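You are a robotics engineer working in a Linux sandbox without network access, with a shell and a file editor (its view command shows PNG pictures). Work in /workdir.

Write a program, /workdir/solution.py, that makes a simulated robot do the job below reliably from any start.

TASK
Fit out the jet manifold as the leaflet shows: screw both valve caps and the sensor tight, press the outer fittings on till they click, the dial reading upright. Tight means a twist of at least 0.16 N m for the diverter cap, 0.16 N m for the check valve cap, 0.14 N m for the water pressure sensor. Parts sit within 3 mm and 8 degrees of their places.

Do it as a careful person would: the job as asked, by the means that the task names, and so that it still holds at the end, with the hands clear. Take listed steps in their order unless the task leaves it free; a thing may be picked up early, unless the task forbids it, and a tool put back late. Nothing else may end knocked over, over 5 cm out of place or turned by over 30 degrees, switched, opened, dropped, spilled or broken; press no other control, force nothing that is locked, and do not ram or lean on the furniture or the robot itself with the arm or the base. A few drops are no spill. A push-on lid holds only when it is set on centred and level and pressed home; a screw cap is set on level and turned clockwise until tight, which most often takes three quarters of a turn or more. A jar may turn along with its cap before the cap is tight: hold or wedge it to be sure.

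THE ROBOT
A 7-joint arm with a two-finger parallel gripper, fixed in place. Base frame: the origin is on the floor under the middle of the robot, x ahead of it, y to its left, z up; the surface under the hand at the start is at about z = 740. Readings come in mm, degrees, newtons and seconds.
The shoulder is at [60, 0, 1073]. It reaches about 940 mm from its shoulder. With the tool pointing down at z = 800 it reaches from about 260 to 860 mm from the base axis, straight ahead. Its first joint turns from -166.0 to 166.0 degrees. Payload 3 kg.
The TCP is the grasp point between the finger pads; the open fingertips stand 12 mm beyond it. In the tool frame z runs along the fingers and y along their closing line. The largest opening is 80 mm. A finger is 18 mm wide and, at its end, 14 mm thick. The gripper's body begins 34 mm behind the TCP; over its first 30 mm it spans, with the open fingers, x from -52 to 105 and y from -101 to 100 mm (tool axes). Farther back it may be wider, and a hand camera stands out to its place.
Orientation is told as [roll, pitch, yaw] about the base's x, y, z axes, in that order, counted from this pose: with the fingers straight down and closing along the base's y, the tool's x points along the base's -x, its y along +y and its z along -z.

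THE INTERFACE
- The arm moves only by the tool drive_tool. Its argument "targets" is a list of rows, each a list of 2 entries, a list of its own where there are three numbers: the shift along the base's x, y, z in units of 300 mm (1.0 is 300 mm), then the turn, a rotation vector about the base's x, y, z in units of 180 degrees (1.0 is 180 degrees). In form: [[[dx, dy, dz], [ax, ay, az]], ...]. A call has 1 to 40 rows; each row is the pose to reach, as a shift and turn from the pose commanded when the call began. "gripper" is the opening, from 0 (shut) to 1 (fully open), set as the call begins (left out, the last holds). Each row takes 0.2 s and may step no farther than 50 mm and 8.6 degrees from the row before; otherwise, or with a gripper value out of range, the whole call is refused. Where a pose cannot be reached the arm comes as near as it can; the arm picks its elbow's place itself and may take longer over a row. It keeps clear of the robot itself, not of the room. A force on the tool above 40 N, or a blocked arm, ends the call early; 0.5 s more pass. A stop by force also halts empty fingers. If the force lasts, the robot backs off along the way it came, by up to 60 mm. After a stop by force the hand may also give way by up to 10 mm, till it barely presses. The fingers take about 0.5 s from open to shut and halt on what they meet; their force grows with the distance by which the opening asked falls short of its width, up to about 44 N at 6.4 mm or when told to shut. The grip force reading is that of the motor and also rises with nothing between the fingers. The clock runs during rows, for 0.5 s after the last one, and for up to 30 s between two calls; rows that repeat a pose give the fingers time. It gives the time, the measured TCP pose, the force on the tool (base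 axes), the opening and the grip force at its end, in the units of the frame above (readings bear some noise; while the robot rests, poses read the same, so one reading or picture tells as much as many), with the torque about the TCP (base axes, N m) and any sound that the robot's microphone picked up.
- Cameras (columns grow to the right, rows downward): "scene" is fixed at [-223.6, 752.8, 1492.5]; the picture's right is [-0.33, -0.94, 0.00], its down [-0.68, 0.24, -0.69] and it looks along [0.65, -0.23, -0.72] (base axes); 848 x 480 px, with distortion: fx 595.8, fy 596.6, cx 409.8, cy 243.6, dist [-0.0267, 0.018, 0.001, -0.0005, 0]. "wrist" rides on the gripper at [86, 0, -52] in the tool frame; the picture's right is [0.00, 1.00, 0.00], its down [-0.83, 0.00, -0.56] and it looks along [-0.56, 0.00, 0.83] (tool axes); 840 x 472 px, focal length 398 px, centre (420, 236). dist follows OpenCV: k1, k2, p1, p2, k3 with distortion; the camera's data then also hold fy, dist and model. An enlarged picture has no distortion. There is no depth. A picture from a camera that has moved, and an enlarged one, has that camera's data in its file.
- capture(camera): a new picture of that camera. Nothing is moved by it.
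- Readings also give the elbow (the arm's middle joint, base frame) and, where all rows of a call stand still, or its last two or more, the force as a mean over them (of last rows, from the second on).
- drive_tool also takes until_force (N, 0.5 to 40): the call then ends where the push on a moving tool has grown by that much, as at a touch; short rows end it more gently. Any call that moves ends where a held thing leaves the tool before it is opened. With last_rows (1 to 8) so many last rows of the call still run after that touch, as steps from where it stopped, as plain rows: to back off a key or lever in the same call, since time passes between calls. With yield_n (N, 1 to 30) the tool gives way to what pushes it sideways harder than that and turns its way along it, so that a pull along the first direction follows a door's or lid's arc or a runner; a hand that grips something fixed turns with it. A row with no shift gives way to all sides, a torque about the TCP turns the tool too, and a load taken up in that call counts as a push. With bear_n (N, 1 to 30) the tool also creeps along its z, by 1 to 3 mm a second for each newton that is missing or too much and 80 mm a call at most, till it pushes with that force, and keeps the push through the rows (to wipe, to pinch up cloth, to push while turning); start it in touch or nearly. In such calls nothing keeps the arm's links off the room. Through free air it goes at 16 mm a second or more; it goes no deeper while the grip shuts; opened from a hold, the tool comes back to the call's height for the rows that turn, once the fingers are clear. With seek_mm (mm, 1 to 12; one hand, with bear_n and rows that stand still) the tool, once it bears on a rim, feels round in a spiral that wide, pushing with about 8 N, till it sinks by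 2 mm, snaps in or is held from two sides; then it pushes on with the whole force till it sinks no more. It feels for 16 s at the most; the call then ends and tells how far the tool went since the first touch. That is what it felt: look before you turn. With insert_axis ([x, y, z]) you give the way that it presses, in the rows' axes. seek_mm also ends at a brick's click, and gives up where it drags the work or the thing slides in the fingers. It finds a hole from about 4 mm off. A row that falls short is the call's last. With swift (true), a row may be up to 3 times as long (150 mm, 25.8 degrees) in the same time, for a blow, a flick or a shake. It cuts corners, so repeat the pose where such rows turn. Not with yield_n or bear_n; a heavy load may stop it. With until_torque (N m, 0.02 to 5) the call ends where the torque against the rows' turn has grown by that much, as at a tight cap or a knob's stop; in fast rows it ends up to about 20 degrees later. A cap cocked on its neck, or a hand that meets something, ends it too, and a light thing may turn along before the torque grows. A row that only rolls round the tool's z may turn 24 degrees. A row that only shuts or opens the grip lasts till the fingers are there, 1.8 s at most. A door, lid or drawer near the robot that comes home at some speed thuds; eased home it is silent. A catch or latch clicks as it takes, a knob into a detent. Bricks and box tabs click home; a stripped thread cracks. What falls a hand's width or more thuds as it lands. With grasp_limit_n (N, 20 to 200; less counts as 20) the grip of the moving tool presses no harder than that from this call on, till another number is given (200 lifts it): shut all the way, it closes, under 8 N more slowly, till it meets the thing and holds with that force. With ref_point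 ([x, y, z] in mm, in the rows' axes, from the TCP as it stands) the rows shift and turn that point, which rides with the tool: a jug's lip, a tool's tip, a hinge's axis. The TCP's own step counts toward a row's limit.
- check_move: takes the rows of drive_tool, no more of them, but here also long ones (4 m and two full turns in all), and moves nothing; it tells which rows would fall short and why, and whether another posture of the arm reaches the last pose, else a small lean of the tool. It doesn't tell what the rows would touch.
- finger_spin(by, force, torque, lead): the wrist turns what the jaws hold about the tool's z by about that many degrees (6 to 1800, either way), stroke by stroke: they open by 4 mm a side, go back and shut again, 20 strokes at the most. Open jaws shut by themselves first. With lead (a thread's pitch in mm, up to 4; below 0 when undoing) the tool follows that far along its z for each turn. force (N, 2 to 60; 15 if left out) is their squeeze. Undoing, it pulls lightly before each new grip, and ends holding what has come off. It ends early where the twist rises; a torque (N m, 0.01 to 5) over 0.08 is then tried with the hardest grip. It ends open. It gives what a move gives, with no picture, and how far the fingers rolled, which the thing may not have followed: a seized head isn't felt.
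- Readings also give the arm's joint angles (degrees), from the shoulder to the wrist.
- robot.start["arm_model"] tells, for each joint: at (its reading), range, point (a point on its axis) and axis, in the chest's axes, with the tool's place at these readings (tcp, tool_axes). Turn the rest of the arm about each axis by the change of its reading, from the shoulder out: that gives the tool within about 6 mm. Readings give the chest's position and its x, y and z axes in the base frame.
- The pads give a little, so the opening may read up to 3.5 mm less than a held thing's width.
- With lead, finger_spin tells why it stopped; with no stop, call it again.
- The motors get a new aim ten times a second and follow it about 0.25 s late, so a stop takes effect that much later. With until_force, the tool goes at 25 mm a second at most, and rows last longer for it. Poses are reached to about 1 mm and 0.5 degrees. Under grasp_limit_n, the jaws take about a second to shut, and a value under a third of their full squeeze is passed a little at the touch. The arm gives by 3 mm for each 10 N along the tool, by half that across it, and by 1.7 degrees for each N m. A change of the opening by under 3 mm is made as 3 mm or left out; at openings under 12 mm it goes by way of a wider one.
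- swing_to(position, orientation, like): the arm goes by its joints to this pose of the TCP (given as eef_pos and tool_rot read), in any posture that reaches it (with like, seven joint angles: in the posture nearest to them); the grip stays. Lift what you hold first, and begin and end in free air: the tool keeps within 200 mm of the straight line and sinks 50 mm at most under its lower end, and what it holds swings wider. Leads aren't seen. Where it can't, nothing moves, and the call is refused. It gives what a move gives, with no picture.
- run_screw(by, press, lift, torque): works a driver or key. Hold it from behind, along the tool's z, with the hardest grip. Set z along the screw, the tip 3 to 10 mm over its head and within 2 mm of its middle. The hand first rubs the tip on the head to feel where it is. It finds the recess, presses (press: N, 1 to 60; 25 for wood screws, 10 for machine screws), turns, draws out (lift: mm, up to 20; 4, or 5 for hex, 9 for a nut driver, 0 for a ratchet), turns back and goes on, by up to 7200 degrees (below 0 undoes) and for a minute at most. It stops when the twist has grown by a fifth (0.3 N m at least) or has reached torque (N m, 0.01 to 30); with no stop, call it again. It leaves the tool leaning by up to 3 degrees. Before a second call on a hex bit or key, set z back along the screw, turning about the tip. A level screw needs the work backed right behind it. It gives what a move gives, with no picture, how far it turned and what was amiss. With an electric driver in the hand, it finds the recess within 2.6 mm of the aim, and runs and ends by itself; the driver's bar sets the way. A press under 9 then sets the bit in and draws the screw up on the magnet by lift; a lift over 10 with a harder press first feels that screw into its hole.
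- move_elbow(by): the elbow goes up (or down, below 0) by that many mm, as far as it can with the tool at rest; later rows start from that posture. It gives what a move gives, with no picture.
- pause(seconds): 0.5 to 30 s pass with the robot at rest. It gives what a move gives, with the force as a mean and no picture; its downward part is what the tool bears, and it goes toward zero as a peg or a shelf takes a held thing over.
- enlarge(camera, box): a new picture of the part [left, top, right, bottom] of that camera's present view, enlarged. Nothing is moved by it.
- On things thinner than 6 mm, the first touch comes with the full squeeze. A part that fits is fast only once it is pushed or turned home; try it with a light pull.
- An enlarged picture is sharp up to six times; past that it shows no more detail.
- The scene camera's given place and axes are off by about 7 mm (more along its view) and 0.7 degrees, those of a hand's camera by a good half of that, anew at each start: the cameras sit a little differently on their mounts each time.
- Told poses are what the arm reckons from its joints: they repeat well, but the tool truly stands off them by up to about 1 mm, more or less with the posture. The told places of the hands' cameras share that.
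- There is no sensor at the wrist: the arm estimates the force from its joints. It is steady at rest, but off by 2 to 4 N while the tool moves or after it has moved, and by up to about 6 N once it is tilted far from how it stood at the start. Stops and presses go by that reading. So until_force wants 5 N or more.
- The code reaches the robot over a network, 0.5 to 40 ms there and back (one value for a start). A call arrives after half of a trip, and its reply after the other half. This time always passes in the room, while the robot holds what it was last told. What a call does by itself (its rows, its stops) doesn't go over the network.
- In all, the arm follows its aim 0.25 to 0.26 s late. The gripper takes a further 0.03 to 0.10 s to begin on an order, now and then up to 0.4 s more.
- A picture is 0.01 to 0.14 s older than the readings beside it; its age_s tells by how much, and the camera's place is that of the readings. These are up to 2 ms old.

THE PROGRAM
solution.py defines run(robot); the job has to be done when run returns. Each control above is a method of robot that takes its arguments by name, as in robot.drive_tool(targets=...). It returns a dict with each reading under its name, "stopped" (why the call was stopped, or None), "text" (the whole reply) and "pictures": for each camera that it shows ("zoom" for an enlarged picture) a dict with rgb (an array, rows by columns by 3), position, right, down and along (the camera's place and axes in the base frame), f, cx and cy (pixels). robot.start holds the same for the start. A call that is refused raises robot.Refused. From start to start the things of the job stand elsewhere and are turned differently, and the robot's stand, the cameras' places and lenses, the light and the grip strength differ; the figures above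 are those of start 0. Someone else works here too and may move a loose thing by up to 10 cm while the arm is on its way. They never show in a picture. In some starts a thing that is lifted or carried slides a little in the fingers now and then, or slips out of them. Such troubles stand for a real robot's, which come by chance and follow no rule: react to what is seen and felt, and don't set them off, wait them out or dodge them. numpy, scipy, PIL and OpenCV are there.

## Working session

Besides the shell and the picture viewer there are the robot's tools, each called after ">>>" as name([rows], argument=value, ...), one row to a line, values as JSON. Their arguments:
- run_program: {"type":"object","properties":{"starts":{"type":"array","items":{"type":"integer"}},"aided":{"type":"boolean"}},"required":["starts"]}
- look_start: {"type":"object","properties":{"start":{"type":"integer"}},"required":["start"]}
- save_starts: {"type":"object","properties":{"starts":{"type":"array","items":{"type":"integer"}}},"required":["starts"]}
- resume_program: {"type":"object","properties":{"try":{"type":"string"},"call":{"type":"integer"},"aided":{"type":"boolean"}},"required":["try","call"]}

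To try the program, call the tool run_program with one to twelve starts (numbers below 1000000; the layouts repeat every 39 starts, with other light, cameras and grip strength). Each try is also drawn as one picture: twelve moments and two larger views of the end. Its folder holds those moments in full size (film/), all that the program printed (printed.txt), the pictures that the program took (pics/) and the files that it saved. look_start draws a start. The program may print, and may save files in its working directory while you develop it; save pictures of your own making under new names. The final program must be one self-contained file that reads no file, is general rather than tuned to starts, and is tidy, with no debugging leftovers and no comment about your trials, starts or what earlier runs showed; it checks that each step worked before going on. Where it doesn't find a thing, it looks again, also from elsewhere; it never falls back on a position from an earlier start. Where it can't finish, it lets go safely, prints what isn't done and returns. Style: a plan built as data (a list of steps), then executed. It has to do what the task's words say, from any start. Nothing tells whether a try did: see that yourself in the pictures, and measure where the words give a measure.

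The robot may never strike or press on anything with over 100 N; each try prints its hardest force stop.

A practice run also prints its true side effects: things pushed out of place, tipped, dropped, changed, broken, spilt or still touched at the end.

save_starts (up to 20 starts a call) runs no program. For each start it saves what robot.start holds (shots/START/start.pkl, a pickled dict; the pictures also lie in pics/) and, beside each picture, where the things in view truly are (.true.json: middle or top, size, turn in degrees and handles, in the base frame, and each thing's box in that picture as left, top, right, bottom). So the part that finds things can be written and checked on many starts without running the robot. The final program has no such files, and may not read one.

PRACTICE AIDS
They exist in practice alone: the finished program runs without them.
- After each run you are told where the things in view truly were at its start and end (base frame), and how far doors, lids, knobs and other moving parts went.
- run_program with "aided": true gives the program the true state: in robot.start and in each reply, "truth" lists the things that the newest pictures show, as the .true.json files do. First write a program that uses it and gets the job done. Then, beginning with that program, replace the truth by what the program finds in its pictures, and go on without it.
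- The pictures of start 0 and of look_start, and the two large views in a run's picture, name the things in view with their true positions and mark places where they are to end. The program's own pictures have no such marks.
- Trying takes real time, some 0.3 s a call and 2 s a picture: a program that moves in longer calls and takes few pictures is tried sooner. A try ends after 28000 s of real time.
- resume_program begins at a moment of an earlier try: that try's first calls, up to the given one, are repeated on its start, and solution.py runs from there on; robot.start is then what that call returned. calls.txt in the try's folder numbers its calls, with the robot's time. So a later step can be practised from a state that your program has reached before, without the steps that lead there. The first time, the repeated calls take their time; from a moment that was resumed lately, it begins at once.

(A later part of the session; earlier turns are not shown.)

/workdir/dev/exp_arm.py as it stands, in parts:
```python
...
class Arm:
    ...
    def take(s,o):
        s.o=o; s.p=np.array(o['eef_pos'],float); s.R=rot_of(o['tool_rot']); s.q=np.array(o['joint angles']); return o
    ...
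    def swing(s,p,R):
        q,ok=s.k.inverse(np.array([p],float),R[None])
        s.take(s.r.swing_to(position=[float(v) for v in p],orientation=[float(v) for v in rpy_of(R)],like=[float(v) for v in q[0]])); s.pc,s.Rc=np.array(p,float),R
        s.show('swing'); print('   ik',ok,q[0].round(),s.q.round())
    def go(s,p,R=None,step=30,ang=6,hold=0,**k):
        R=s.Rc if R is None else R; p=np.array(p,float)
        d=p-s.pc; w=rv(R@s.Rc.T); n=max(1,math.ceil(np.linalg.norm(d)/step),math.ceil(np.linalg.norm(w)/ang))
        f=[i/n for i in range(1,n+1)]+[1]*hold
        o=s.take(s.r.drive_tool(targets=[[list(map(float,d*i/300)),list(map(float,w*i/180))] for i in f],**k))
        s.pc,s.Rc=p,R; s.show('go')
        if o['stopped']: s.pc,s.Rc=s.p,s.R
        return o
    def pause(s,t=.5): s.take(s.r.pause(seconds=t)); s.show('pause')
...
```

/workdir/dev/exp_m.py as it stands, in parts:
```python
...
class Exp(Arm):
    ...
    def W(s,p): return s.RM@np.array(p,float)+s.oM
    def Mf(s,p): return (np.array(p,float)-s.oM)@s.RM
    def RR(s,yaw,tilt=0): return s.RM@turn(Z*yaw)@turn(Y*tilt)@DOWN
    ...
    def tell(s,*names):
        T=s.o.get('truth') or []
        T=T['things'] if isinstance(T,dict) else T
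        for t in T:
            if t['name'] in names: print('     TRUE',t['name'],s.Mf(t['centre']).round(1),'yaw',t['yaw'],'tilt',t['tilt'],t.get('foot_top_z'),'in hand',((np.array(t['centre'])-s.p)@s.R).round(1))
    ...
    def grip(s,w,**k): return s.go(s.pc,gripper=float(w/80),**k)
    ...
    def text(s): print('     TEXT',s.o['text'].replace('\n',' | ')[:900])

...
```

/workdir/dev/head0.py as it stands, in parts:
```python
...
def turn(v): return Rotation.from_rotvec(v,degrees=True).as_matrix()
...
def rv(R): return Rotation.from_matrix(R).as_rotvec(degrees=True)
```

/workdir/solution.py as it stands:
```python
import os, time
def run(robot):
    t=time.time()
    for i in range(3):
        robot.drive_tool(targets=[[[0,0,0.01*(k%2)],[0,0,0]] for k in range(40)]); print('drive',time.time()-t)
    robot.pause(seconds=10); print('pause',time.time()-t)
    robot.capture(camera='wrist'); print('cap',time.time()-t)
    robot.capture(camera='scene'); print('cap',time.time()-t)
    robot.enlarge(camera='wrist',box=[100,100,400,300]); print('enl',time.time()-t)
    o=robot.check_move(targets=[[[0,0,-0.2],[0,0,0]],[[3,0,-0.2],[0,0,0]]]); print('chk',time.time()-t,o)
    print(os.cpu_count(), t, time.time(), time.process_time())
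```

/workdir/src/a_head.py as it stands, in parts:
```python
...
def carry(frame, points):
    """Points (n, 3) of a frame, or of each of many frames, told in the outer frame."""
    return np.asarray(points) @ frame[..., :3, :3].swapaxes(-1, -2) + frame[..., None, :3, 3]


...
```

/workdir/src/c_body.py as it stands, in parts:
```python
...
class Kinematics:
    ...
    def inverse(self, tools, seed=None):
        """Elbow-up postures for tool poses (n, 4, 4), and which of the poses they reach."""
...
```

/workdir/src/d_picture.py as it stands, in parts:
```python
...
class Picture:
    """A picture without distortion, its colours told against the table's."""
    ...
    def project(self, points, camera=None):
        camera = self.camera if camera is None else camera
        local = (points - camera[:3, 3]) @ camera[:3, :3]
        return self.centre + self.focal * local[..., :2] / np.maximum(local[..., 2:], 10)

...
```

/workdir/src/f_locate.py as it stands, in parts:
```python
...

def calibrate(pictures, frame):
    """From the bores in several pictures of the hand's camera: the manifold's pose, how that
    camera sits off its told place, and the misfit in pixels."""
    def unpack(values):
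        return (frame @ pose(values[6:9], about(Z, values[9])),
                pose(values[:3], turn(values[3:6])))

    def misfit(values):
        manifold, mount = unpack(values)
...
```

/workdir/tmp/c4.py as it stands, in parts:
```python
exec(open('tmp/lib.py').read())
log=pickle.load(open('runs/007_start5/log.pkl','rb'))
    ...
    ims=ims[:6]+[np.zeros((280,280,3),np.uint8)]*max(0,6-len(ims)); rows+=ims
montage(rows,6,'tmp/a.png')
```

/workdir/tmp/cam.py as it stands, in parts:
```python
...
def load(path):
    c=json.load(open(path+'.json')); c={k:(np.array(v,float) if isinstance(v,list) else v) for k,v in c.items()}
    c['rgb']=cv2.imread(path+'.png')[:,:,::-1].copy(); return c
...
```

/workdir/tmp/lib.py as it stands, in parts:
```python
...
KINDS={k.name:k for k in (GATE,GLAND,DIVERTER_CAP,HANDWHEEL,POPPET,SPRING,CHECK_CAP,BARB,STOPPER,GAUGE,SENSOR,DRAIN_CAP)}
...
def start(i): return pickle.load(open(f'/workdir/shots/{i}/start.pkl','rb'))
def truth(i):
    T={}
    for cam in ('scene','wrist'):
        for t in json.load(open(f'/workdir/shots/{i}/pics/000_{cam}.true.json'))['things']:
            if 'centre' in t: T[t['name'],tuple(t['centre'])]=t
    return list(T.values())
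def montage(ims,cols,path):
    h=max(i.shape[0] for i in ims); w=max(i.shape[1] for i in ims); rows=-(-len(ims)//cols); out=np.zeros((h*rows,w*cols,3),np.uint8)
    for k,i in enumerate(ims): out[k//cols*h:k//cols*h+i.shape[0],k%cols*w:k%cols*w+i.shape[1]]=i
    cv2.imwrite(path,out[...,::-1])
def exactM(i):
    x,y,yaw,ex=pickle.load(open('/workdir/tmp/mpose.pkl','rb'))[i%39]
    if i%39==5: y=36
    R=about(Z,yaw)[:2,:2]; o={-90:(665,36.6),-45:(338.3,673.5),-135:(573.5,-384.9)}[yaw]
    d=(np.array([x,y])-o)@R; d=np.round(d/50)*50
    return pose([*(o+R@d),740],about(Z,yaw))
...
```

```bash
cd /workdir; cat > tmp/q.py <<'E'
exec(open('tmp/lib.py').read())
ims=[]
for i in range(0,39,2):
    M=exactM(i); d=start(i)['pictures']['scene']; p=Picture(d,None); p.camera=inverse(M)@p.told
    xs=np.arange(-260,520,2.); ys=np.arange(330,-350,-2.)
    G=np.stack(list(np.meshgrid(xs,ys))+[np.zeros((len(ys),len(xs)))],-1)
    q=p.project(G); im=cv2.remap(d['rgb'],np.float32(q),None,cv2.INTER_LINEAR)
    f=lambda x,y:(int((x+260)/2),int((330-y)/2))
    cv2.line(im,f(-140,168),f(350,168),(255,0,255),1); cv2.rectangle(im,f(-53,-71),f(229,71),(255,0,255),1); cv2.putText(im,str(i),(3,14),0,.5,(255,255,0))
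    ims.append(im[:220])
montage(ims,4,'tmp/a.png')
E
python3 tmp/q.py
```

```text
(no output)
```

View /workdir/tmp/a.png

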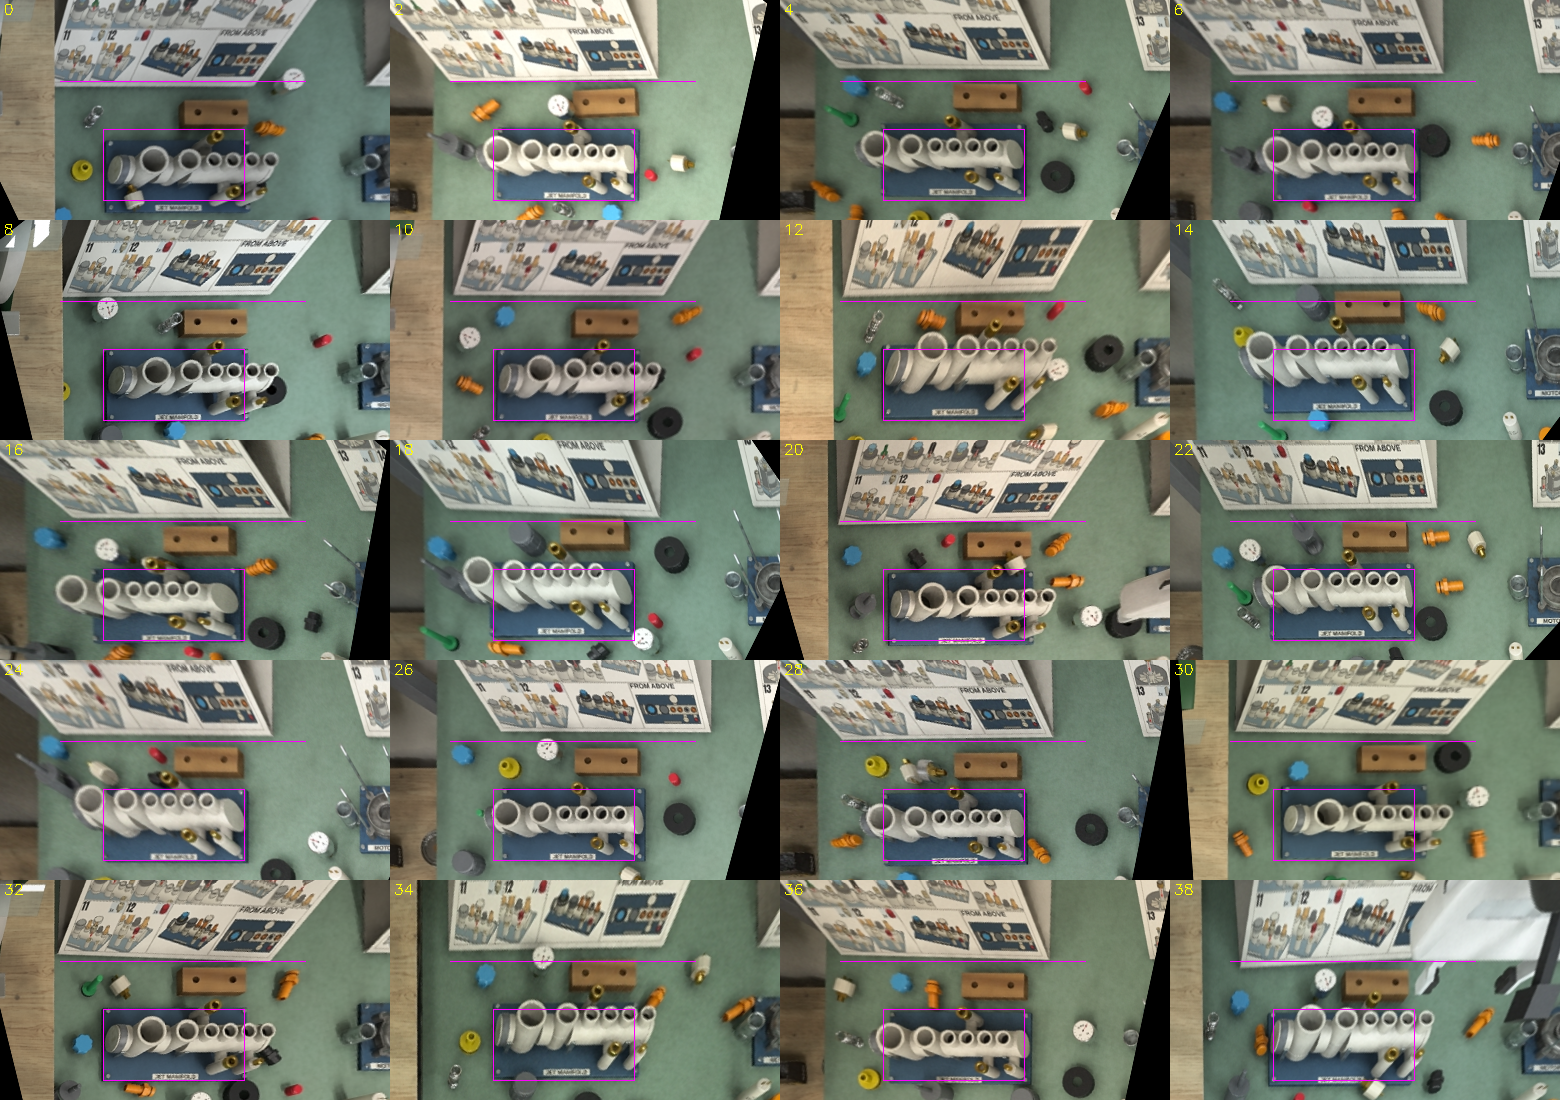

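```bash
cd /workdir
cat > tmp/q.py <<'E'
exec(open('tmp/lib.py').read())
from collections import Counter
C={}
for i in range(39):
    M=exactM(i)
    for t in truth(i):
        if t['name'] in KINDS:
            c=carry(inverse(M),[t['centre']])[0]
            C.setdefault(t['name'],{}).setdefault((t['tilt'],round(c[2])),[]).append((i,int(c[0]),int(c[1])))
for n,v in C.items():
    print(n,{k:(len(x) if len(x)>4 else x) for k,x in v.items()})
s=start(0); print(s['arm_model']['range'])
E
python3 tmp/q.py
```

```text
diverter gate {(0, 38): 39}
stem gland {(0, 11): 39}
check valve poppet {(0, 23): 39}
coil spring {(0, 19): 39}
diverter cap {(0, 8): 39}
valve handwheel {(0, 12): 39}
check valve cap {(0, 15): 39}
hose barb {(96, 11): 115, (91, 12): [(25, 166, -82)], (97, 11): [(35, -182, 28)]}
blanking stopper {(90, 12): 38, (85, 12): [(9, 124, -99)]}
pressure gauge {(0, 20): 37, (0, 23): [(11, 119, 129)], (90, 21): [(28, 62, 106)]}
water pressure sensor {(90, 23): [(0, -7, -50), (5, 44, 54), (9, -20, -68), (16, 96, 68)], (90, 15): 34, (89, 23): [(20, 182, 81)]}
drain cap {(0, 10): 39}
[[-164.0, 164.0], [-99.0, 99.0], [-164.0, 164.0], [6.0, 174.0], [-164.0, 164.0], [-33.0, 179.0], [-209.0, 119.0]]
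```

```bash
cd /workdir; cat dev/head0.py dev/kin.py | head -30; python3 - <<'E'
import pickle
s=pickle.load(open('/workdir/shots/0/start.pkl','rb'))
print(s.keys()); print(s['text'][:1500]); print({k:(v if k!='rgb' else v.shape) for k,v in s['pictures']['wrist'].items()})
E
grep -n "TEXT" runs/010_start14/printed.txt | cut -c1-900 | head; grep -n "spin" runs/010_start14/printed.txt | cut -c1-700
```

```text
import math, pickle
import cv2
import numpy as np
from scipy.spatial.transform import Rotation
JOINT_MARGIN=np.array([6,6,6,14,6,6,6])
DOWN=np.diag([-1.,1.,-1.]); X,Y,Z=np.eye(3)
def unit(v): return v/np.linalg.norm(v,axis=-1,keepdims=True)
def wrap(a): return (a+180)%360-180
def turn(v): return Rotation.from_rotvec(v,degrees=True).as_matrix()
def rot_of(rpy): return Rotation.from_euler('xyz',rpy,degrees=True).as_matrix()@DOWN
def rpy_of(R): return Rotation.from_matrix(R@DOWN).as_euler('xyz',degrees=True)
def rv(R): return Rotation.from_matrix(R).as_rotvec(degrees=True)
class Kinematics:
    """The arm's joints as a product of turns, for many postures at once."""

    def __init__(self, start):
        model = start["arm_model"]
        axes = np.array(start["chest axes"], float).T
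        origin = np.array(start["chest position"], float)
        self.home = np.array(model["at"], float)
        self.low, self.high = np.array(model["range"], float).T
        self.points = np.array(model["point"]) @ axes.T + origin
        self.axes = unit(np.array(model["axis"]) @ axes.T)
        self.tcp = axes @ model["tcp"] + origin
        self.tool = Rotation.from_matrix(axes @ np.array(model["tool_axes"]).T).as_matrix()

    def forward(self, q):
        """Joint points, joint axes, TCP and tool axes for postures q (n, 7)."""
        rot, shift = np.tile(np.eye(3), (len(q), 1, 1)), np.zeros((len(q), 3))
        points, axes = [], []
dict_keys(['stopped', 'text', 'time', 'eef_pos', 'tool_rot', 'wrist_force', 'ft_torque', 'grip_width', 'grip_force', 'joint angles', 'elbow', 'chest position', 'chest axes', 'pictures', 'arm_model'])
time: 0.0
eef_pos: [475.5, 250.2, 1041.0]
tool_rot: [-0.1, 0.1, -0.1]
wrist_force: [0.0, 0.0, 0.0]
ft_torque: [0.0, 0.0, 0.0]
grip_width: 79.9
grip_force: 0.1
joint angles: [31.0, -8.6, 0.0, 133.2, 0.0, 55.5, 31.2]
elbow: [88.9, 17.9, 1398.1]
chest position: [0.1, -0.1, 1072.8]
chest axes: [[1.0, 0.0002, 0.0], [-0.0002, 1.0, 0.0], [0.0, 0.0, 1.0]]
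{'position': array([ 388.8,  250.3, 1093. ]), 'right': array([ 0.0028,  1.    , -0.0023]), 'down': array([ 0.8272, -0.0011,  0.562 ]), 'along': array([ 0.562 , -0.0035, -0.8272]), 'f': 397.7, 'cx': 420.0, 'cy': 236.0, 'age_s': 0.113, 'rgb': (472, 840, 3)}
16:     TEXT time: 13.8 | eef_pos: [715.0, 136.5, 825.9] | tool_rot: [0.0, 0.1, 0.0] | wrist_force: [-1.5, -1.0, 0.8] | ft_torque: [-0.03, -0.14, -0.1] | grip_width: 8.9 | grip_force: 31.8 | joint angles: [12.9, 39.4, -1.3, 98.9, 1.2, 41.8, 11.1] | elbow: [318.1, 57.0, 1265.1] | joints allow a turn about the tool's z of: [130.0, -250.0] | chest position: [-0.2, 0.2, 1073.0] | chest axes: [[1.0, 0.0, 0.0], [0.0, 1.0, 0.0], [0.0, 0.0, 1.0]] | stopped in row 16: the force on the tool changed by as much as was asked; the commanded pose now lies on the row's line, as far along as the tool got
38:     TEXT time: 29.9 | eef_pos: [715.5, 136.6, 824.1] | tool_rot: [0.0, -0.1, 0.0] | wrist_force: [-1.4, -1.4, 1.7] | ft_torque: [0.02, -0.09, 0.1] | grip_width: 16.6 | grip_force: 32.2 | joint angles: [12.4, 39.6, -0.7, 98.9, 0.7, 41.4, 11.4] | elbow: [319.0, 56.1, 1264.0] | joints allow a turn about the tool's z of: [130.0, -250.0] | chest position: [-0.3, 0.2, 1073.0] | chest axes: [[1.0, 0.0, 0.0001], [0.0, 1.0, 0.0], [-0.0001, 0.0, 1.0]] | stopped in row 14: the force on the tool changed by as much as was asked; the commanded pose now lies on the row's line, as far along as the tool got
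41:     TEXT time: 32.2 | eef_pos: [715.6, 136.6, 824.1] | tool_rot: [0.0, -0.3, 0.0] | wrist_force: [-10.5, -4.6, 25.0] | mean force: [-9.6, -4.12, 22.23] | ft_torque: [-0.04, 0.09, 0.12] | grip_width: 16.6 | grip_force: 32.0 | joint angles: [12.5, 39.7, -0.7, 98.9, 0.6, 41.1, 11.4] | elbow: [319.0, 56.1, 1264.0] | joints allow a turn about the tool's z of: [130.0, -250.0] | chest position: [-0.9, -0.3, 1073.1] | chest axes: [[1.0, 0.0, 0.0008], [0.0, 1.0, 0.0002], [-0.0008, -0.0002, 1.0]]
63:     TEXT time: 51.4 | eef_pos: [714.8, 135.6, 829.3] | tool_rot: [0.1, 0.0, 0.1] | wrist_force: [-0.3, -1.3, 1.1] | ft_torque: [0.08, 0.05, 0.04] | grip_width: 58.8 | grip_force: 32.1 | joint angles: [11.5, 38.9, 0.2, 99.1, -0.1, 41.9, 11.6] | elbow: [316.9, 53.0, 1267.0] | joints allow a turn about the tool's z of: [130.0, -250.0] | chest position: [0.0, -0.1, 1073.1] | chest axes: [[1.0, 0.0, 0.0], [0.0, 1.0, 0.0], [0.0, 0.0, 1.0]] | stops so far: 1, the hardest at 40 N | stopped in row 11: the force on the tool changed by as much as was asked; the commanded pose now lies on the row's line, as far along as the tool got
67:     TEXT time: 109.2 | eef_pos: [715.4, 135.7, 824.2] | tool_rot: [-0.1, -0.2, 63.7] | wrist_force: [-1.8, -2.5, -0.1] | mean force: [-1.74, -2.51, -0.15] | ft_torque: [0.16, -0.19, -0.13] | grip_width: 74.4 | grip_force: 0.0 | joint angles: [-0.1, 40.4, 13.1, 98.9, -12.5, 41.9, -44.5] | elbow: [326.1, 18.1, 1260.9] | chest position: [0.0, -0.1, 1073.1] | chest axes: [[1.0, 0.0, 0.0], [0.0, 1.0, 0.0], [0.0, 0.0, 1.0]] | stops so far: 1, the hardest at 40 N | fingers rolled: 687.0 | strokes: 7 | stopped: the twist at the wrist rose to the torque asked for
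87:     TEXT time: 123.5 | eef_pos: [715.1, 136.5, 844.9] | tool_rot: [0.0, 0.0, -0.2] | wrist_force: [-0.6, -0.3, 0.0] | ft_torque: [0.04, 0.13, -0.06] | grip_width: 36.6 | grip_force: 31.7 | joint angles: [10.8, 37.4, 1.1, 99.2, -0.9, 43.4, 12.5] | elbow: [313.0, 50.1, 1273.9] | joints allow a turn about the tool's z of: [130.0, -250.0] | chest position: [0.0, -0.1, 1073.1] | chest axes: [[1.0, 0.0, 0.0], [0.0, 1.0, 0.0], [0.0, 0.0, 1.0]] | stops so far: 1, the hardest at 40 N | stopped in row 8: the force on the tool changed by as much as was asked; the commanded pose now lies on the row's line, as far along as the tool got
90:     TEXT time: 125.8 | eef_pos: [716.1, 136.1, 843.6] | tool_rot: [0.0, -0.5, -0.1] | wrist_force: [-11.7, -3.9, 25.2] | mean force: [-8.23, -2.86, 21.2] | ft_torque: [0.08, 0.03, 0.02] | grip_width: 36.6 | grip_force: 31.8 | joint angles: [10.9, 37.6, 1.0, 99.2, -1.1, 42.7, 12.6] | elbow: [313.1, 49.9, 1273.0] | joints allow a turn about the tool's z of: [130.0, -250.0] | chest position: [-1.0, -0.3, 1072.9] | chest axes: [[1.0, 0.0, 0.0009], [0.0, 1.0, 0.0002], [-0.0009, -0.0002, 1.0]] | heard: snap | stops so far: 1, the hardest at 40 N
66:spin t 109.2 M [ 0.9  0.6 84.2] err [0. 0. 0.] [0. 0. 0.] F [ 2.5 -1.8 -0.1] T [ 0.19  0.16 -0.13] w 74.4 0.0 the twist at the wrist rose to the torque asked for {'mean force': [-1.74, -2.51, -0.15], 'stops so far': '1, the hardest at 40 N', 'fingers rolled': 687.0, 'strokes': 7}
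```

```bash
cd /workdir; cat runs/010_start14/calls.txt | cut -c1-150 | sed -n 1,45p
```

```text
1 1.6 s swing_to
2 2.9 s drive_tool
3 4.2 s drive_tool
4 5.2 s drive_tool
5 6.7 s drive_tool
6 8.8 s swing_to
7 9.9 s drive_tool
8 13.8 s drive_tool
9 14.8 s pause
10 15.8 s drive_tool
11 16.9 s drive_tool
12 18.4 s swing_to
13 20.0 s drive_tool
14 21.3 s drive_tool
15 22.2 s drive_tool
16 23.9 s drive_tool
17 25.5 s swing_to
18 26.6 s drive_tool
19 29.9 s drive_tool
20 32.2 s drive_tool
21 33.2 s pause
22 35.0 s drive_tool
23 36.3 s drive_tool
24 38.5 s swing_to
25 40.6 s drive_tool
26 41.8 s drive_tool
27 43.2 s drive_tool
28 44.7 s drive_tool
29 46.9 s swing_to
30 48.8 s drive_tool
31 51.4 s drive_tool
32 52.4 s pause
33 109.2 s finger_spin
34 110.1 s drive_tool
35 111.2 s drive_tool
36 113.2 s swing_to
37 114.5 s drive_tool
38 115.8 s drive_tool
39 117.3 s drive_tool
40 118.8 s drive_tool
41 120.2 s swing_to
42 121.3 s drive_tool
43 123.5 s drive_tool
44 125.8 s drive_tool
45 126.8 s pause
```

```bash
cd /workdir; cat > dev/e3.py <<'E'
def run(robot):
    a=Exp(robot,(714.85,136.64,-90.03)); W=a.W; n='diverter cap'
    z=a.Mf(a.p)[2]; print('z',z)
    z=89.3
    a.grip(68); a.go(W([0,0,z-3]),a.RR(140),ang=20)
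    for k in range(10):
        a.grip(0); 
        z-=3*100/360 if k<7 else 0
        o=a.go(W([0,0,z-3]),a.RR(40),ang=10,until_torque=.25); a.tell(n)
        if o['stopped']: a.text(); break
        a.grip(68); a.go(a.pc,a.RR(140),ang=20)
    a.pause()
    for k in range(14):
        o=a.go(a.pc,turn(Z*-2)@a.Rc,hold=1); a.tell(n)
        if 'heard' in o: break
    a.grip(80); a.pause(); a.go(W([0,0,170])); a.tell(n)
E
cat dev/head0.py dev/kin.py dev/exp_arm.py dev/exp_m.py dev/e3.py > solution.py
```

```text
(no output)
```

>>> resume_program(try="010_start14", call=32, aided=true)

```text
start 14: the program ran to its end; ended at 81 s after 26 calls; force stops 1, the hardest at 40 N; side effects: none; picture: runs/013_start14/film.png
truly, at the start (base frame, mm): diverter gate middle [471.0, 168.0, 778.0], turned -117.0 degrees; stem gland middle [783.0, 220.0, 751.0], turned 114.0 degrees; check valve poppet middle [596.0, 163.0, 763.0], turned -31.0 degrees; coil spring middle [856.0, 240.0, 759.0], turned 119.0 degrees; diverter cap middle [644.0, -164.0, 748.0], turned -54.0 degrees; valve handwheel middle [618.0, 76.0, 752.0], turned -70.0 degrees; check valve cap middle [842.0, 84.0, 755.0], turned 14.0 degrees; hose barb middle [559.0, -124.0, 751.0], turned 12.0 degrees; hose barb middle [551.0, 275.0, 751.0], turned 166.0 degrees; hose barb middle [829.0, -139.0, 751.0], turned 157.0 degrees; blanking stopper middle [451.0, -86.0, 752.0], turned 171.0 degrees; pressure gauge middle [543.0, -39.0, 760.0], turned 136.0 degrees; water pressure sensor middle [748.0, -174.0, 755.0], turned 141.0 degrees; drain cap middle [462.0, -146.0, 750.0], turned 56.0 degrees
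truly, at the end (base frame, mm): diverter gate middle [715.0, 137.0, 798.0], turned -117.0 degrees; stem gland middle [715.0, 137.0, 811.0], turned 114.0 degrees; check valve poppet middle [596.0, 163.0, 763.0], turned -31.0 degrees; coil spring middle [856.0, 240.0, 759.0], turned 119.0 degrees; diverter cap middle [715.0, 136.0, 813.0], turned 154.0 degrees; valve handwheel middle [618.0, 76.0, 752.0], turned -70.0 degrees; check valve cap middle [842.0, 84.0, 755.0], turned 14.0 degrees; hose barb middle [559.0, -124.0, 751.0], turned 12.0 degrees; hose barb middle [551.0, 275.0, 751.0], turned 166.0 degrees; hose barb middle [829.0, -139.0, 751.0], turned 157.0 degrees; blanking stopper middle [451.0, -86.0, 752.0], turned 171.0 degrees; pressure gauge middle [543.0, -39.0, 760.0], turned 136.0 degrees; water pressure sensor middle [748.0, -174.0, 755.0], turned 141.0 degrees; drain cap middle [462.0, -146.0, 750.0], turned 56.0 degrees; gauge stand middle [837.0, -22.0, 748.0], turned -90.0 degrees; manifold leaflet middle [984.0, 0.0, 873.0], turned -90.0 degrees
2] w 59.2 32.1  
     TRUE diverter cap [ 0.6  0.2 73. ] yaw 173.0 tilt 0 [805.0, 821.0] in hand [ 1.4  0.1 12.3]
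go t 70.6 M [ 0.5  1.6 85.3] err [0.2 0.  0.1] [-0.   0.1  0.3] F [ 2.   0.  -1.5] T [0.01 0.2  0.03] w 59.2 32.0  
     TRUE diverter cap [ 0.6  0.2 73. ] yaw 171.0 tilt 0 [805.0, 821.0] in hand [ 1.4  0.2 12.3]
go t 71.5 M [ 0.5  1.7 85.3] err [0.2 0.1 0.1] [-0.   0.1  0.1] F [ 1.6 -0.4 -1. ] T [-0.01  0.29  0.09] w 59.2 32.3  
     TRUE diverter cap [ 0.6  0.2 73. ] yaw 169.0 tilt 0 [805.0, 821.0] in hand [ 1.5  0.1 12.3]
go t 72.4 M [ 0.6  1.7 85.3] err [0.3 0.1 0.1] [-0.   0.1  0.3] F [ 1.9 -0.3 -0.7] T [-0.03  0.09  0.18] w 59.2 32.4  
     TRUE diverter cap [ 0.6  0.2 73. ] yaw 167.0 tilt 0 [805.0, 821.0] in hand [ 1.5  0.2 12.3]
go t 73.3 M [ 0.6  1.7 85.2] err [0.3 0.1 0. ] [-0.   0.1 -0. ] F [ 1.9 -1.1 -0.5] T [-0.02  0.03  0.11] w 59.2 32.5  
     TRUE diverter cap [ 0.6  0.2 73. ] yaw 164.0 tilt 0 [805.0, 821.0] in hand [ 1.5  0.1 12.2]
go t 74.2 M [ 0.7  1.7 85.2] err [0.4 0.1 0. ] [0.1 0.1 0.3] F [2.5 1.2 0.9] T [-0.    0.21 -0.09] w 59.2 31.9  
     TRUE diverter cap [ 0.6  0.2 73. ] yaw 163.0 tilt 0 [805.0, 821.0] in hand [ 1.5  0.2 12.2]
go t 75.2 M [ 0.7  1.7 85.2] err [0.4 0.1 0. ] [0.1 0.1 0.2] F [ 2.3  1.2 -0.4] T [ 0.06 -0.03 -0.01] w 59.2 31.7  
     TRUE diverter cap [ 0.6  0.2 73. ] yaw 161.0 tilt 0 [805.0, 821.0] in hand [ 1.5  0.1 12.2]
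go t 76.1 M [ 0.8  1.7 85.2] err [0.5 0.1 0. ] [0.1 0.1 0.2] F [ 2.2  1.6 -0.7] T [0.09 0.1  0.07] w 59.2 32.3  
     TRUE diverter cap [ 0.6  0.2 73. ] yaw 159.0 tilt 0 [805.0, 821.0] in hand [ 1.5  0.2 12.2]
go t 77.0 M [ 0.8  1.7 85.2] err [0.5 0.1 0. ] [0.1 0.2 0.2] F [ 3.3  1.9 -1.1] T [-0.07  0.25  0.04] w 59.2 31.9  
     TRUE diverter cap [ 0.6  0.2 73. ] yaw 157.0 tilt 0 [805.0, 821.0] in hand [ 1.5  0.1 12.2]
go t 77.9 M [ 0.9  1.7 85.2] err [0.6 0.1 0. ] [ 0.1  0.3 -0. ] F [ 2.5  1.6 -1.5] T [0.02 0.18 0.12] w 59.2 31.9  
     TRUE diverter cap [ 0.6  0.2 73. ] yaw 154.0 tilt 0 [805.0, 821.0] in hand [ 1.5  0.1 12.2]
go t 78.8 M [ 0.5  1.3 85.9] err [ 0.2 -0.3  0.7] [-0.2 -0.1  0. ] F [ 0.4 -0.6  0. ] T [-0.01  0.06 -0.02] w 79.9 0.0  
pause t 79.8 M [ 0.5  1.3 85.8] err [ 0.2 -0.3  0.6] [-0.2 -0.1  0. ] F [ 0.4 -0.5 -0.1] T [-0.    0.07 -0.02] w 79.9 0.1  
go t 80.9 M [  0.    0.1 169.4] err [ 0.   0.1 -0.6] [-0.  -0.1  0. ] F [ 1.3 -1.5 -0.4] T [ 0.16 -0.06  0.04] w 79.9 0.1  
     TRUE diverter cap [ 0.6  0.2 73. ] yaw 154.0 tilt 0 [805.0, 821.0] in hand [-0.3 -0.8 96.4]
```

```bash
cd /workdir; head -22 runs/013_start14/printed.txt | cut -c1-250; grep TEXT runs/013_start14/printed.txt | cut -c400-1000; grep -A1 -n "^go" runs/010_start14/printed.txt | sed -n 44,56p | cut -c1-200
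```

```text
z 89.39999999999998
go t 53.3 M [-0.2  0.6 89.3] err [-1.1  0.6 -0.1] [0. 0. 0.] F [ 1.9 -0.5 -0.1] T [-0.02  0.08 -0.05] w 68.1 0.2  
go t 54.4 M [-0.8 -0.3 86. ] err [-0.8 -0.3 -0.3] [ 0.2 -0.1  0.3] F [ 1.8 -1.2 -0.1] T [ 0.17  0.2  -0.12] w 68.1 0.1  
go t 55.9 M [ 0.1  1.1 86.7] err [0.1 1.1 0.4] [ 0.2 -0.1 -0.1] F [ 2.7  1.7 -0.9] T [0.14 0.16 0.01] w 58.8 31.1  
go t 58.4 M [ 1.7  1.  85.8] err [1.7 1.  0.3] [ 0.  -0.4  0.1] F [ 4.7  1.9 -1.3] T [ 0.03 -0.19 -0.01] w 58.8 31.9  
     TRUE diverter cap [ 0.6  0.2 73. ] yaw -153.0 tilt 0 [805.0, 822.0] in hand [ 1.4  0.1 12.8]
go t 59.7 M [ 1.7  0.9 85.8] err [1.7 0.9 0.3] [ 0.  -0.4  0.2] F [ 0.2 -1.7 -1.2] T [ 0.15 -0.04  0.1 ] w 68.1 0.0  
go t 61.2 M [ 0.1  0.2 85.4] err [ 0.1  0.2 -0.1] [-0.3 -0.   0.4] F [ 1.7 -1.9  0. ] T [ 0.16  0.03 -0.13] w 68.1 0.0  
go t 62.6 M [-0.1  1.1 85.4] err [-0.1  1.1 -0.1] [-0.1 -0.  -0.1] F [1.2 1.5 0.3] T [ 0.02 -0.1  -0.1 ] w 59.2 32.3  
go t 64.1 M [ 0.3  1.6 85.2] err [0.3 1.6 0.6] [-0.1  0.2 75.4] F [ 1.3 -0.6  0.1] T [ 0.24 -0.23  0.09] w 59.2 32.3 stopped in row 3: the torque grew by the amount asked; the commanded p 
     TRUE diverter cap [ 0.6  0.2 73. ] yaw -178.0 tilt 0 [805.0, 821.0] in hand [ 1.4  0.3 12.2]
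     TEXT time: 64.1 | eef_pos: [716.4, 136.3, 825.2] | tool_rot: [0.2, 0.1, 25.4] | wrist_force: [-0.6, -1.3, 0.1] | ft_torque: [-0.23, -0.24, 0.09] | grip_width: 59.2 | grip_force: 32.3 | joint angles: [7.0, 39.8, 5.3, 98.5, -4.7, 42.1, -10.9] | el
pause t 65.1 M [ 0.3  1.6 85.2] err [0. 0. 0.] [0. 0. 0.] F [ 0.7 -1.  -0.1] T [ 0.24 -0.22  0.09] w 59.2 31.3  
go t 66.0 M [ 0.4  1.6 85.2] err [0.1 0.  0. ] [-0.   0.1  0.3] F [ 0.9 -0.7 -0.6] T [ 0.07 -0.09  0.01] w 59.2 32.2  
     TRUE diverter cap [ 0.6  0.2 73. ] yaw -179.0 tilt 0 [805.0, 821.0] in hand [ 1.3  0.3 12.2]
go t 66.9 M [ 0.4  1.6 85.2] err [0.1 0.  0. ] [-0.   0.1  0.1] F [-0.2 -0.5 -1.4] T [ 0.06 -0.04 -0.02] w 59.2 32.1  
     TRUE diverter cap [ 0.6  0.2 73. ] yaw 179.0 tilt 0 [805.0, 821.0] in hand [ 1.4  0.3 12.2]
go t 67.8 M [ 0.4  1.6 85.3] err [0.1 0.  0.1] [-0.   0.1  0.1] F [ 0.9 -1.2 -0.7] T [ 0.04  0.17 -0.08] w 59.2 32.5  
     TRUE diverter cap [ 0.6  0.2 73. ] yaw 177.0 tilt 0 [805.0, 821.0] in hand [ 1.4  0.2 12.3]
go t 68.8 M [ 0.4  1.6 85.3] err [0.1 0.  0.1] [-0.   0.1  0.4] F [ 0.4 -1.7 -0.5] T [ 0.03 -0.12 -0.05] w 59.2 32.1  
     TRUE diverter cap [ 0.6  0.2 73. ] yaw 175.0 tilt 0 [805.0, 821.0] in hand [ 1.4  0.2 12.3]
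go t 69.7 M [ 0.4  1.6 85.3] err [0.1 0.  0.1] [-0.   0.1  0.1] F [ 1.  -0.7 -0.4] T [ 0.07 -0.02 -0.02] w 59.2 32.1  
0, 0.0], [0.0, 1.0, 0.0], [0.0, 0.0, 1.0]] | stops so far: 1, the hardest at 40 N | stopped in row 3: the torque grew by the amount asked; the commanded pose is now the measured one
--
60:go t 48.8 M [  0.3   0.4 124.9] err [ 0.3  0.4 -0.1] [-0.   0.1  0.1] F [ 1.9 -1.2 -1.3] T [ 0.14 -0.03  0.06] w 58.8 31.9  {'mean force': [-1.21, -2.33, -1.0], 'stops so far': '1, the hardest at 4
61-     TRUE diverter cap [-4.0e-01  1.0e-01  1.1e+02] yaw -53.0 tilt 0 [842.0, 858.0] in hand [ 0.2  0.7 14.9]
62:go t 51.4 M [ 1.  -0.  89.3] err [ 1.  -0.  24.3] [-0.   0.1  0.1] F [ 1.3 -0.3  1.1] T [-0.05  0.08  0.04] w 58.8 32.1 stopped in row 11: the force on the tool changed by as much as was asked; the
63-     TEXT time: 51.4 | eef_pos: [714.8, 135.6, 829.3] | tool_rot: [0.1, 0.0, 0.1] | wrist_force: [-0.3, -1.3, 1.1] | ft_torque: [0.08, 0.05, 0.04] | grip_width: 58.8 | grip_force: 32.1 | joint angl
--
69:go t 110.1 M [ 0.8  0.6 84.3] err [-0.1 -0.   0.1] [0. 0. 0.] F [ 2.5 -1.8  0. ] T [ 0.18  0.16 -0.13] w 79.9 0.0  {'mean force': [-1.8, -2.52, -0.05], 'stops so far': '1, the hardest at 40 N'}
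70:go t 111.2 M [ -0.2  -0.9 169.5] err [-0.2 -0.9 -0.5] [ 0.   0.1 -0. ] F [ 1.8 -0.9 -0.9] T [-0.02  0.2   0.04] w 79.9 0.1  {'stops so far': '1, the hardest at 40 N'}
71-     TRUE diverter cap [ 0.6  0.2 68. ] yaw -48.0 tilt 0 [800.0, 817.0] in hand [  0.8  -1.1 101.5]
--
75:go t 114.5 M [ 60.9 -96.1  45.2] err [0.2 0.7 0.2] [ 0.2 -0.  -0.3] F [ 0.4 -1.1 -0.1] T [ 0.09 -0.03 -0.11] w 59.9 0.0  {'stops so far': '1, the hardest at 40 N'}
76:go t 115.8 M [ 60.8 -96.7  20. ] err [0.1 0.1 0. ] [ 0.   0.  -0.2] F [ 1.5 -1.2 -1.1] T [ 0.01  0.18 -0.08] w 59.9 0.1  {'stops so far': '1, the hardest at 40 N'}
77:go t 117.3 M [ 60.8 -96.7  20. ] err [0.1 0.1 0. ] [ 0.   0.  -0.2] F [ 1.5 -1.2 -1.1] T [ 0.02  0.19 -0.09] w 36.6 32.0  {'mean force': [-1.17, -1.46, -1.06], 'stops so far': '1, the hardest at 40
```

```bash
cd /workdir; cat > dev/e3.py <<'E'
def run(robot):
    a=Exp(robot,(714.85,136.64,-90.03)); W=a.W; n='diverter cap'
    def say(tag):
        o=a.o; T=o.get('truth') or []; T=T['things'] if isinstance(T,dict) else T; t=[t for t in T if t['name']==n]
        print(tag,o['time'],'z',a.Mf(a.p)[2].round(1),'yaw',o['tool_rot'][2],'q7',o['joint angles'][6],'lag',rv(a.R@a.Rc.T)[2].round(1),'Tz',o['ft_torque'][2],'Fz',o['wrist_force'][2],'w',o['grip_width'],o['grip_force'],[(x['yaw'],x['foot_top_z']) for x in t],o.get('heard',''),o.get('fingers rolled',''),o['stopped'] or '')
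    a.show=lambda *k:None
    a.swing(W([0,0,140]),a.RR(135)); a.go(W([0,0,84]),gripper=68/80); say('ready')
    for k in range(2):
        a.take(robot.finger_spin(by=90,force=15,torque=0.3,lead=3)); a.pc,a.Rc=a.p,a.R; say('spin')
        a.go(a.pc,a.RR(135),ang=20)
    z=83
    for k in range(3):
        a.grip(0); z-=.8; a.go(W([0,0,z]),a.RR(35),ang=20); say('stroke')
        a.grip(68); a.go(a.pc,a.RR(135),ang=20)
    a.grip(0)
    for k in range(26):
        o=a.go(a.pc,turn(Z*(-15 if k<4 else -4))@a.Rc,hold=1); say('step')
        if 'heard' in o: break
    a.grip(80); a.pause(); a.go(W([0,0,170])); say('end')
E
cat dev/head0.py dev/kin.py dev/exp_arm.py dev/exp_m.py dev/e3.py > solution.py; tail -1 runs/013_start14/calls.txt
```

```text
58 80.9 s drive_tool
```

>>> resume_program(try="013_start14", call=58, aided=true)

```text
start 14: the program crashed; ended at 111 s after 8 calls; force stops 2, the hardest at 61 N; side effects: jm ring is still touched; picture: runs/014_start14/film.png
truly, at the start (base frame, mm): diverter gate middle [471.0, 168.0, 778.0], turned -117.0 degrees; stem gland middle [783.0, 220.0, 751.0], turned 114.0 degrees; check valve poppet middle [596.0, 163.0, 763.0], turned -31.0 degrees; coil spring middle [856.0, 240.0, 759.0], turned 119.0 degrees; diverter cap middle [644.0, -164.0, 748.0], turned -54.0 degrees; valve handwheel middle [618.0, 76.0, 752.0], turned -70.0 degrees; check valve cap middle [842.0, 84.0, 755.0], turned 14.0 degrees; hose barb middle [559.0, -124.0, 751.0], turned 12.0 degrees; hose barb middle [551.0, 275.0, 751.0], turned 166.0 degrees; hose barb middle [829.0, -139.0, 751.0], turned 157.0 degrees; blanking stopper middle [451.0, -86.0, 752.0], turned 171.0 degrees; pressure gauge middle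 [543.0, -39.0, 760.0], turned 136.0 degrees; water pressure sensor middle [748.0, -174.0, 755.0], turned 141.0 degrees; drain cap middle [462.0, -146.0, 750.0], turned 56.0 degrees
truly, at the end (base frame, mm): diverter gate middle [715.0, 137.0, 798.0], turned -117.0 degrees; stem gland middle [715.0, 137.0, 811.0], turned 114.0 degrees; check valve poppet middle [596.0, 163.0, 763.0], turned -31.0 degrees; diverter cap middle [715.0, 136.0, 811.0], turned -28.0 degrees; valve handwheel middle [618.0, 76.0, 752.0], turned -70.0 degrees; check valve cap middle [842.0, 84.0, 755.0], turned 14.0 degrees; hose barb middle [559.0, -124.0, 751.0], turned 12.0 degrees; hose barb middle [551.0, 275.0, 751.0], turned 166.0 degrees; hose barb middle [829.0, -139.0, 751.0], turned 157.0 degrees; blanking stopper middle [451.0, -86.0, 752.0], turned 171.0 degrees; pressure gauge middle [543.0, -39.0, 760.0], turned 136.0 degrees; water pressure sensor middle [748.0, -174.0, 755.0], turned 141.0 degrees; drain cap middle [462.0, -146.0, 750.0], turned 56.0 degrees; gauge stand middle [837.0, -22.0, 748.0], turned -90.0 degrees; manifold leaflet middle [984.0, 0.0, 873.0], turned -90.0 degrees
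   ik [ True] [ 12.  34.  -0.  99.  -0.  47. -33.] [ 11.  34.   1.  99.  -1.  47. -33.]
ready 83.7 z 84.4 yaw 45.2 q7 -32.7 lag 0.2 Tz 0.02 Fz -0.6 w 68.1 0.1 [(154.0, [805.0, 821.0])]   
spin 99.0 z 83.8 yaw -50.9 q7 55.8 lag 0.0 Tz -0.09 Fz -1.0 w 74.4 0.2 [(62.0, [804.0, 820.0])]  90.0 
spin 107.6 z 81.8 yaw -100.9 q7 101.9 lag 0.0 Tz 0.03 Fz -0.1 w 74.7 0.1 [(-27.0, [803.0, 820.0])]  90.0 
Traceback (most recent call last):
  File "solution.py", line 154, in run
    a.grip(0); z-=.8; a.go(W([0,0,z]),a.RR(35),ang=20); say('stroke')
                      ~~~~^^^^^^^^^^^^^^^^^^^^^^^^^^^^
  File "solution.py", line 78, in go
    o=s.take(s.r.drive_tool(targets=[[list(map(float,d*i/300)),list(map(float,w*i/180))] for i in f],**k))
             ~~~~~~~~~~~~~~^^^^^^^^^^^^^^^^^^^^^^^^^^^^^^^^^^^^^^^^^^^^^^^^^^^^^^^^^^^^^^^^^^^^^^^^^^^^^^
Refused: row 1 steps farther than a row can; nothing moved
```

```bash
cd /workdir; sed -i 's/RR(135)/RR(230)/g; s/a.RR(35),ang=20/a.RR(130),ang=8/; s/a.go(a.pc,a.RR(230),ang=20)/a.go(a.pc,a.RR(230),ang=8)/g; s/z=83$/z=84/; s/W(\[0,0,84\])/W([0,0,85])/' dev/e3.py; cat dev/head0.py dev/kin.py dev/exp_arm.py dev/exp_m.py dev/e3.py > solution.py
```

```text
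(no output)
```

>>> resume_program(try="013_start14", call=58, aided=true)

```text
start 14: the program ran to its end; ended at 165 s after 48 calls; force stops 0; side effects: none; picture: runs/015_start14/film.png
truly, at the start (base frame, mm): diverter gate middle [471.0, 168.0, 778.0], turned -117.0 degrees; stem gland middle [783.0, 220.0, 751.0], turned 114.0 degrees; check valve poppet middle [596.0, 163.0, 763.0], turned -31.0 degrees; coil spring middle [856.0, 240.0, 759.0], turned 119.0 degrees; diverter cap middle [644.0, -164.0, 748.0], turned -54.0 degrees; valve handwheel middle [618.0, 76.0, 752.0], turned -70.0 degrees; check valve cap middle [842.0, 84.0, 755.0], turned 14.0 degrees; hose barb middle [559.0, -124.0, 751.0], turned 12.0 degrees; hose barb middle [551.0, 275.0, 751.0], turned 166.0 degrees; hose barb middle [829.0, -139.0, 751.0], turned 157.0 degrees; blanking stopper middle [451.0, -86.0, 752.0], turned 171.0 degrees; pressure gauge middle [543.0, -39.0, 760.0], turned 136.0 degrees; water pressure sensor middle [748.0, -174.0, 755.0], turned 141.0 degrees; drain cap middle [462.0, -146.0, 750.0], turned 56.0 degrees
truly, at the end (base frame, mm): diverter gate middle [715.0, 137.0, 798.0], turned -117.0 degrees; stem gland middle [715.0, 137.0, 811.0], turned 114.0 degrees; check valve poppet middle [596.0, 163.0, 763.0], turned -31.0 degrees; coil spring middle [856.0, 240.0, 759.0], turned 119.0 degrees; diverter cap middle [715.0, 136.0, 808.0], turned -53.0 degrees; valve handwheel middle [618.0, 76.0, 752.0], turned -70.0 degrees; check valve cap middle [842.0, 84.0, 755.0], turned 14.0 degrees; hose barb middle [559.0, -124.0, 751.0], turned 12.0 degrees; hose barb middle [551.0, 275.0, 751.0], turned 166.0 degrees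; hose barb middle [829.0, -139.0, 751.0], turned 157.0 degrees; blanking stopper middle [451.0, -86.0, 752.0], turned 171.0 degrees; pressure gauge middle [543.0, -39.0, 760.0], turned 136.0 degrees; water pressure sensor middle [748.0, -174.0, 755.0], turned 141.0 degrees; drain cap middle [462.0, -146.0, 750.0], turned 56.0 degrees; gauge stand middle [837.0, -22.0, 748.0], turned -90.0 degrees; manifold leaflet middle [984.0, 0.0, 873.0], turned -90.0 degrees
.5 z 81.8 yaw 94.8 q7 -77.4 lag -0.2 Tz -0.17 Fz -0.2 w 58.8 31.5 [(-11.0, [800.0, 817.0])]   
step 138.8 z 81.6 yaw 79.9 q7 -64.0 lag -0.1 Tz -0.07 Fz -0.8 w 58.8 32.1 [(-26.0, [800.0, 817.0])]   
step 139.7 z 81.6 yaw 76.2 q7 -60.8 lag 0.2 Tz 0.05 Fz -0.9 w 58.8 31.5 [(-30.0, [800.0, 817.0])]   
step 140.6 z 81.6 yaw 72.2 q7 -57.2 lag 0.2 Tz 0.21 Fz -0.5 w 58.8 32.1 [(-34.0, [800.0, 817.0])]   
step 141.6 z 81.6 yaw 68.1 q7 -53.6 lag 0.1 Tz 0.16 Fz -0.6 w 58.8 32.0 [(-38.0, [800.0, 817.0])]   
step 143.2 z 81.6 yaw 64.2 q7 -50.0 lag 0.2 Tz 0.05 Fz 0.4 w 58.8 32.0 [(-42.0, [800.0, 817.0])]   
step 144.9 z 81.6 yaw 60.5 q7 -46.7 lag 0.5 Tz 0.32 Fz -0.2 w 58.8 31.7 [(-45.0, [800.0, 817.0])]   
step 145.8 z 81.5 yaw 56.2 q7 -42.9 lag 0.2 Tz 0.16 Fz -3.5 w 58.8 31.8 [(-50.0, [800.0, 817.0])]   
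step 146.7 z 81.5 yaw 52.4 q7 -39.5 lag 0.4 Tz 0.37 Fz -4.0 w 58.8 32.1 [(-53.0, [800.0, 817.0])]   
step 147.6 z 82.1 yaw 49.2 q7 -36.6 lag 1.2 Tz 0.51 Fz -1.7 w 58.8 31.7 [(-53.0, [800.0, 817.0])]   
step 148.5 z 82.7 yaw 45.0 q7 -32.8 lag 1.0 Tz 0.24 Fz -1.4 w 58.8 31.6 [(-53.0, [800.0, 817.0])]   
step 149.4 z 83.2 yaw 41.5 q7 -29.6 lag 1.5 Tz 0.66 Fz -1.3 w 58.8 31.9 [(-53.0, [800.0, 817.0])]   
step 150.4 z 83.3 yaw 37.1 q7 -25.4 lag 1.1 Tz 0.57 Fz -1.1 w 59.2 31.9 [(-53.0, [800.0, 817.0])]   
step 151.3 z 83.7 yaw 32.8 q7 -21.8 lag 0.8 Tz 0.5 Fz -1.6 w 58.8 31.6 [(-53.0, [800.0, 817.0])]   
step 152.2 z 83.8 yaw 29.0 q7 -18.1 lag 1.0 Tz 0.61 Fz 0.2 w 58.8 31.7 [(-53.0, [800.0, 817.0])]   
step 153.1 z 84.5 yaw 25.4 q7 -14.8 lag 1.4 Tz 0.64 Fz -1.8 w 58.5 30.4 [(-53.0, [800.0, 817.0])]   
step 154.0 z 84.9 yaw 20.9 q7 -11.0 lag 0.9 Tz 0.65 Fz -1.0 w 58.5 30.3 [(-53.0, [800.0, 817.0])]   
step 154.9 z 84.9 yaw 17.0 q7 -7.5 lag 1.0 Tz 0.51 Fz -0.6 w 58.5 30.5 [(-53.0, [800.0, 817.0])]   
step 155.9 z 84.9 yaw 13.1 q7 -4.2 lag 1.1 Tz 0.8 Fz -1.0 w 58.5 30.3 [(-53.0, [800.0, 817.0])]   
step 156.8 z 84.8 yaw 9.4 q7 -0.8 lag 1.4 Tz 0.86 Fz 0.0 w 58.8 31.2 [(-53.0, [800.0, 817.0])]   
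step 157.7 z 84.7 yaw 5.1 q7 3.0 lag 1.1 Tz 0.55 Fz -0.5 w 58.8 30.5 [(-53.0, [800.0, 817.0])]   
step 158.6 z 84.7 yaw 0.8 q7 7.0 lag 0.8 Tz 0.38 Fz 0.6 w 58.5 30.5 [(-53.0, [800.0, 817.0])]   
step 159.5 z 84.7 yaw -3.1 q7 10.4 lag 0.9 Tz 0.44 Fz 1.8 w 58.5 29.8 [(-53.0, [800.0, 817.0])]   
step 160.4 z 84.7 yaw -7.0 q7 13.9 lag 1.0 Tz 0.61 Fz 1.0 w 58.5 30.0 [(-53.0, [800.0, 817.0])]   
end 164.7 z 170.3 yaw -8.0 q7 15.9 lag 0.0 Tz -0.07 Fz -0.3 w 79.9 0.1 [(-53.0, [800.0, 816.0])]
```

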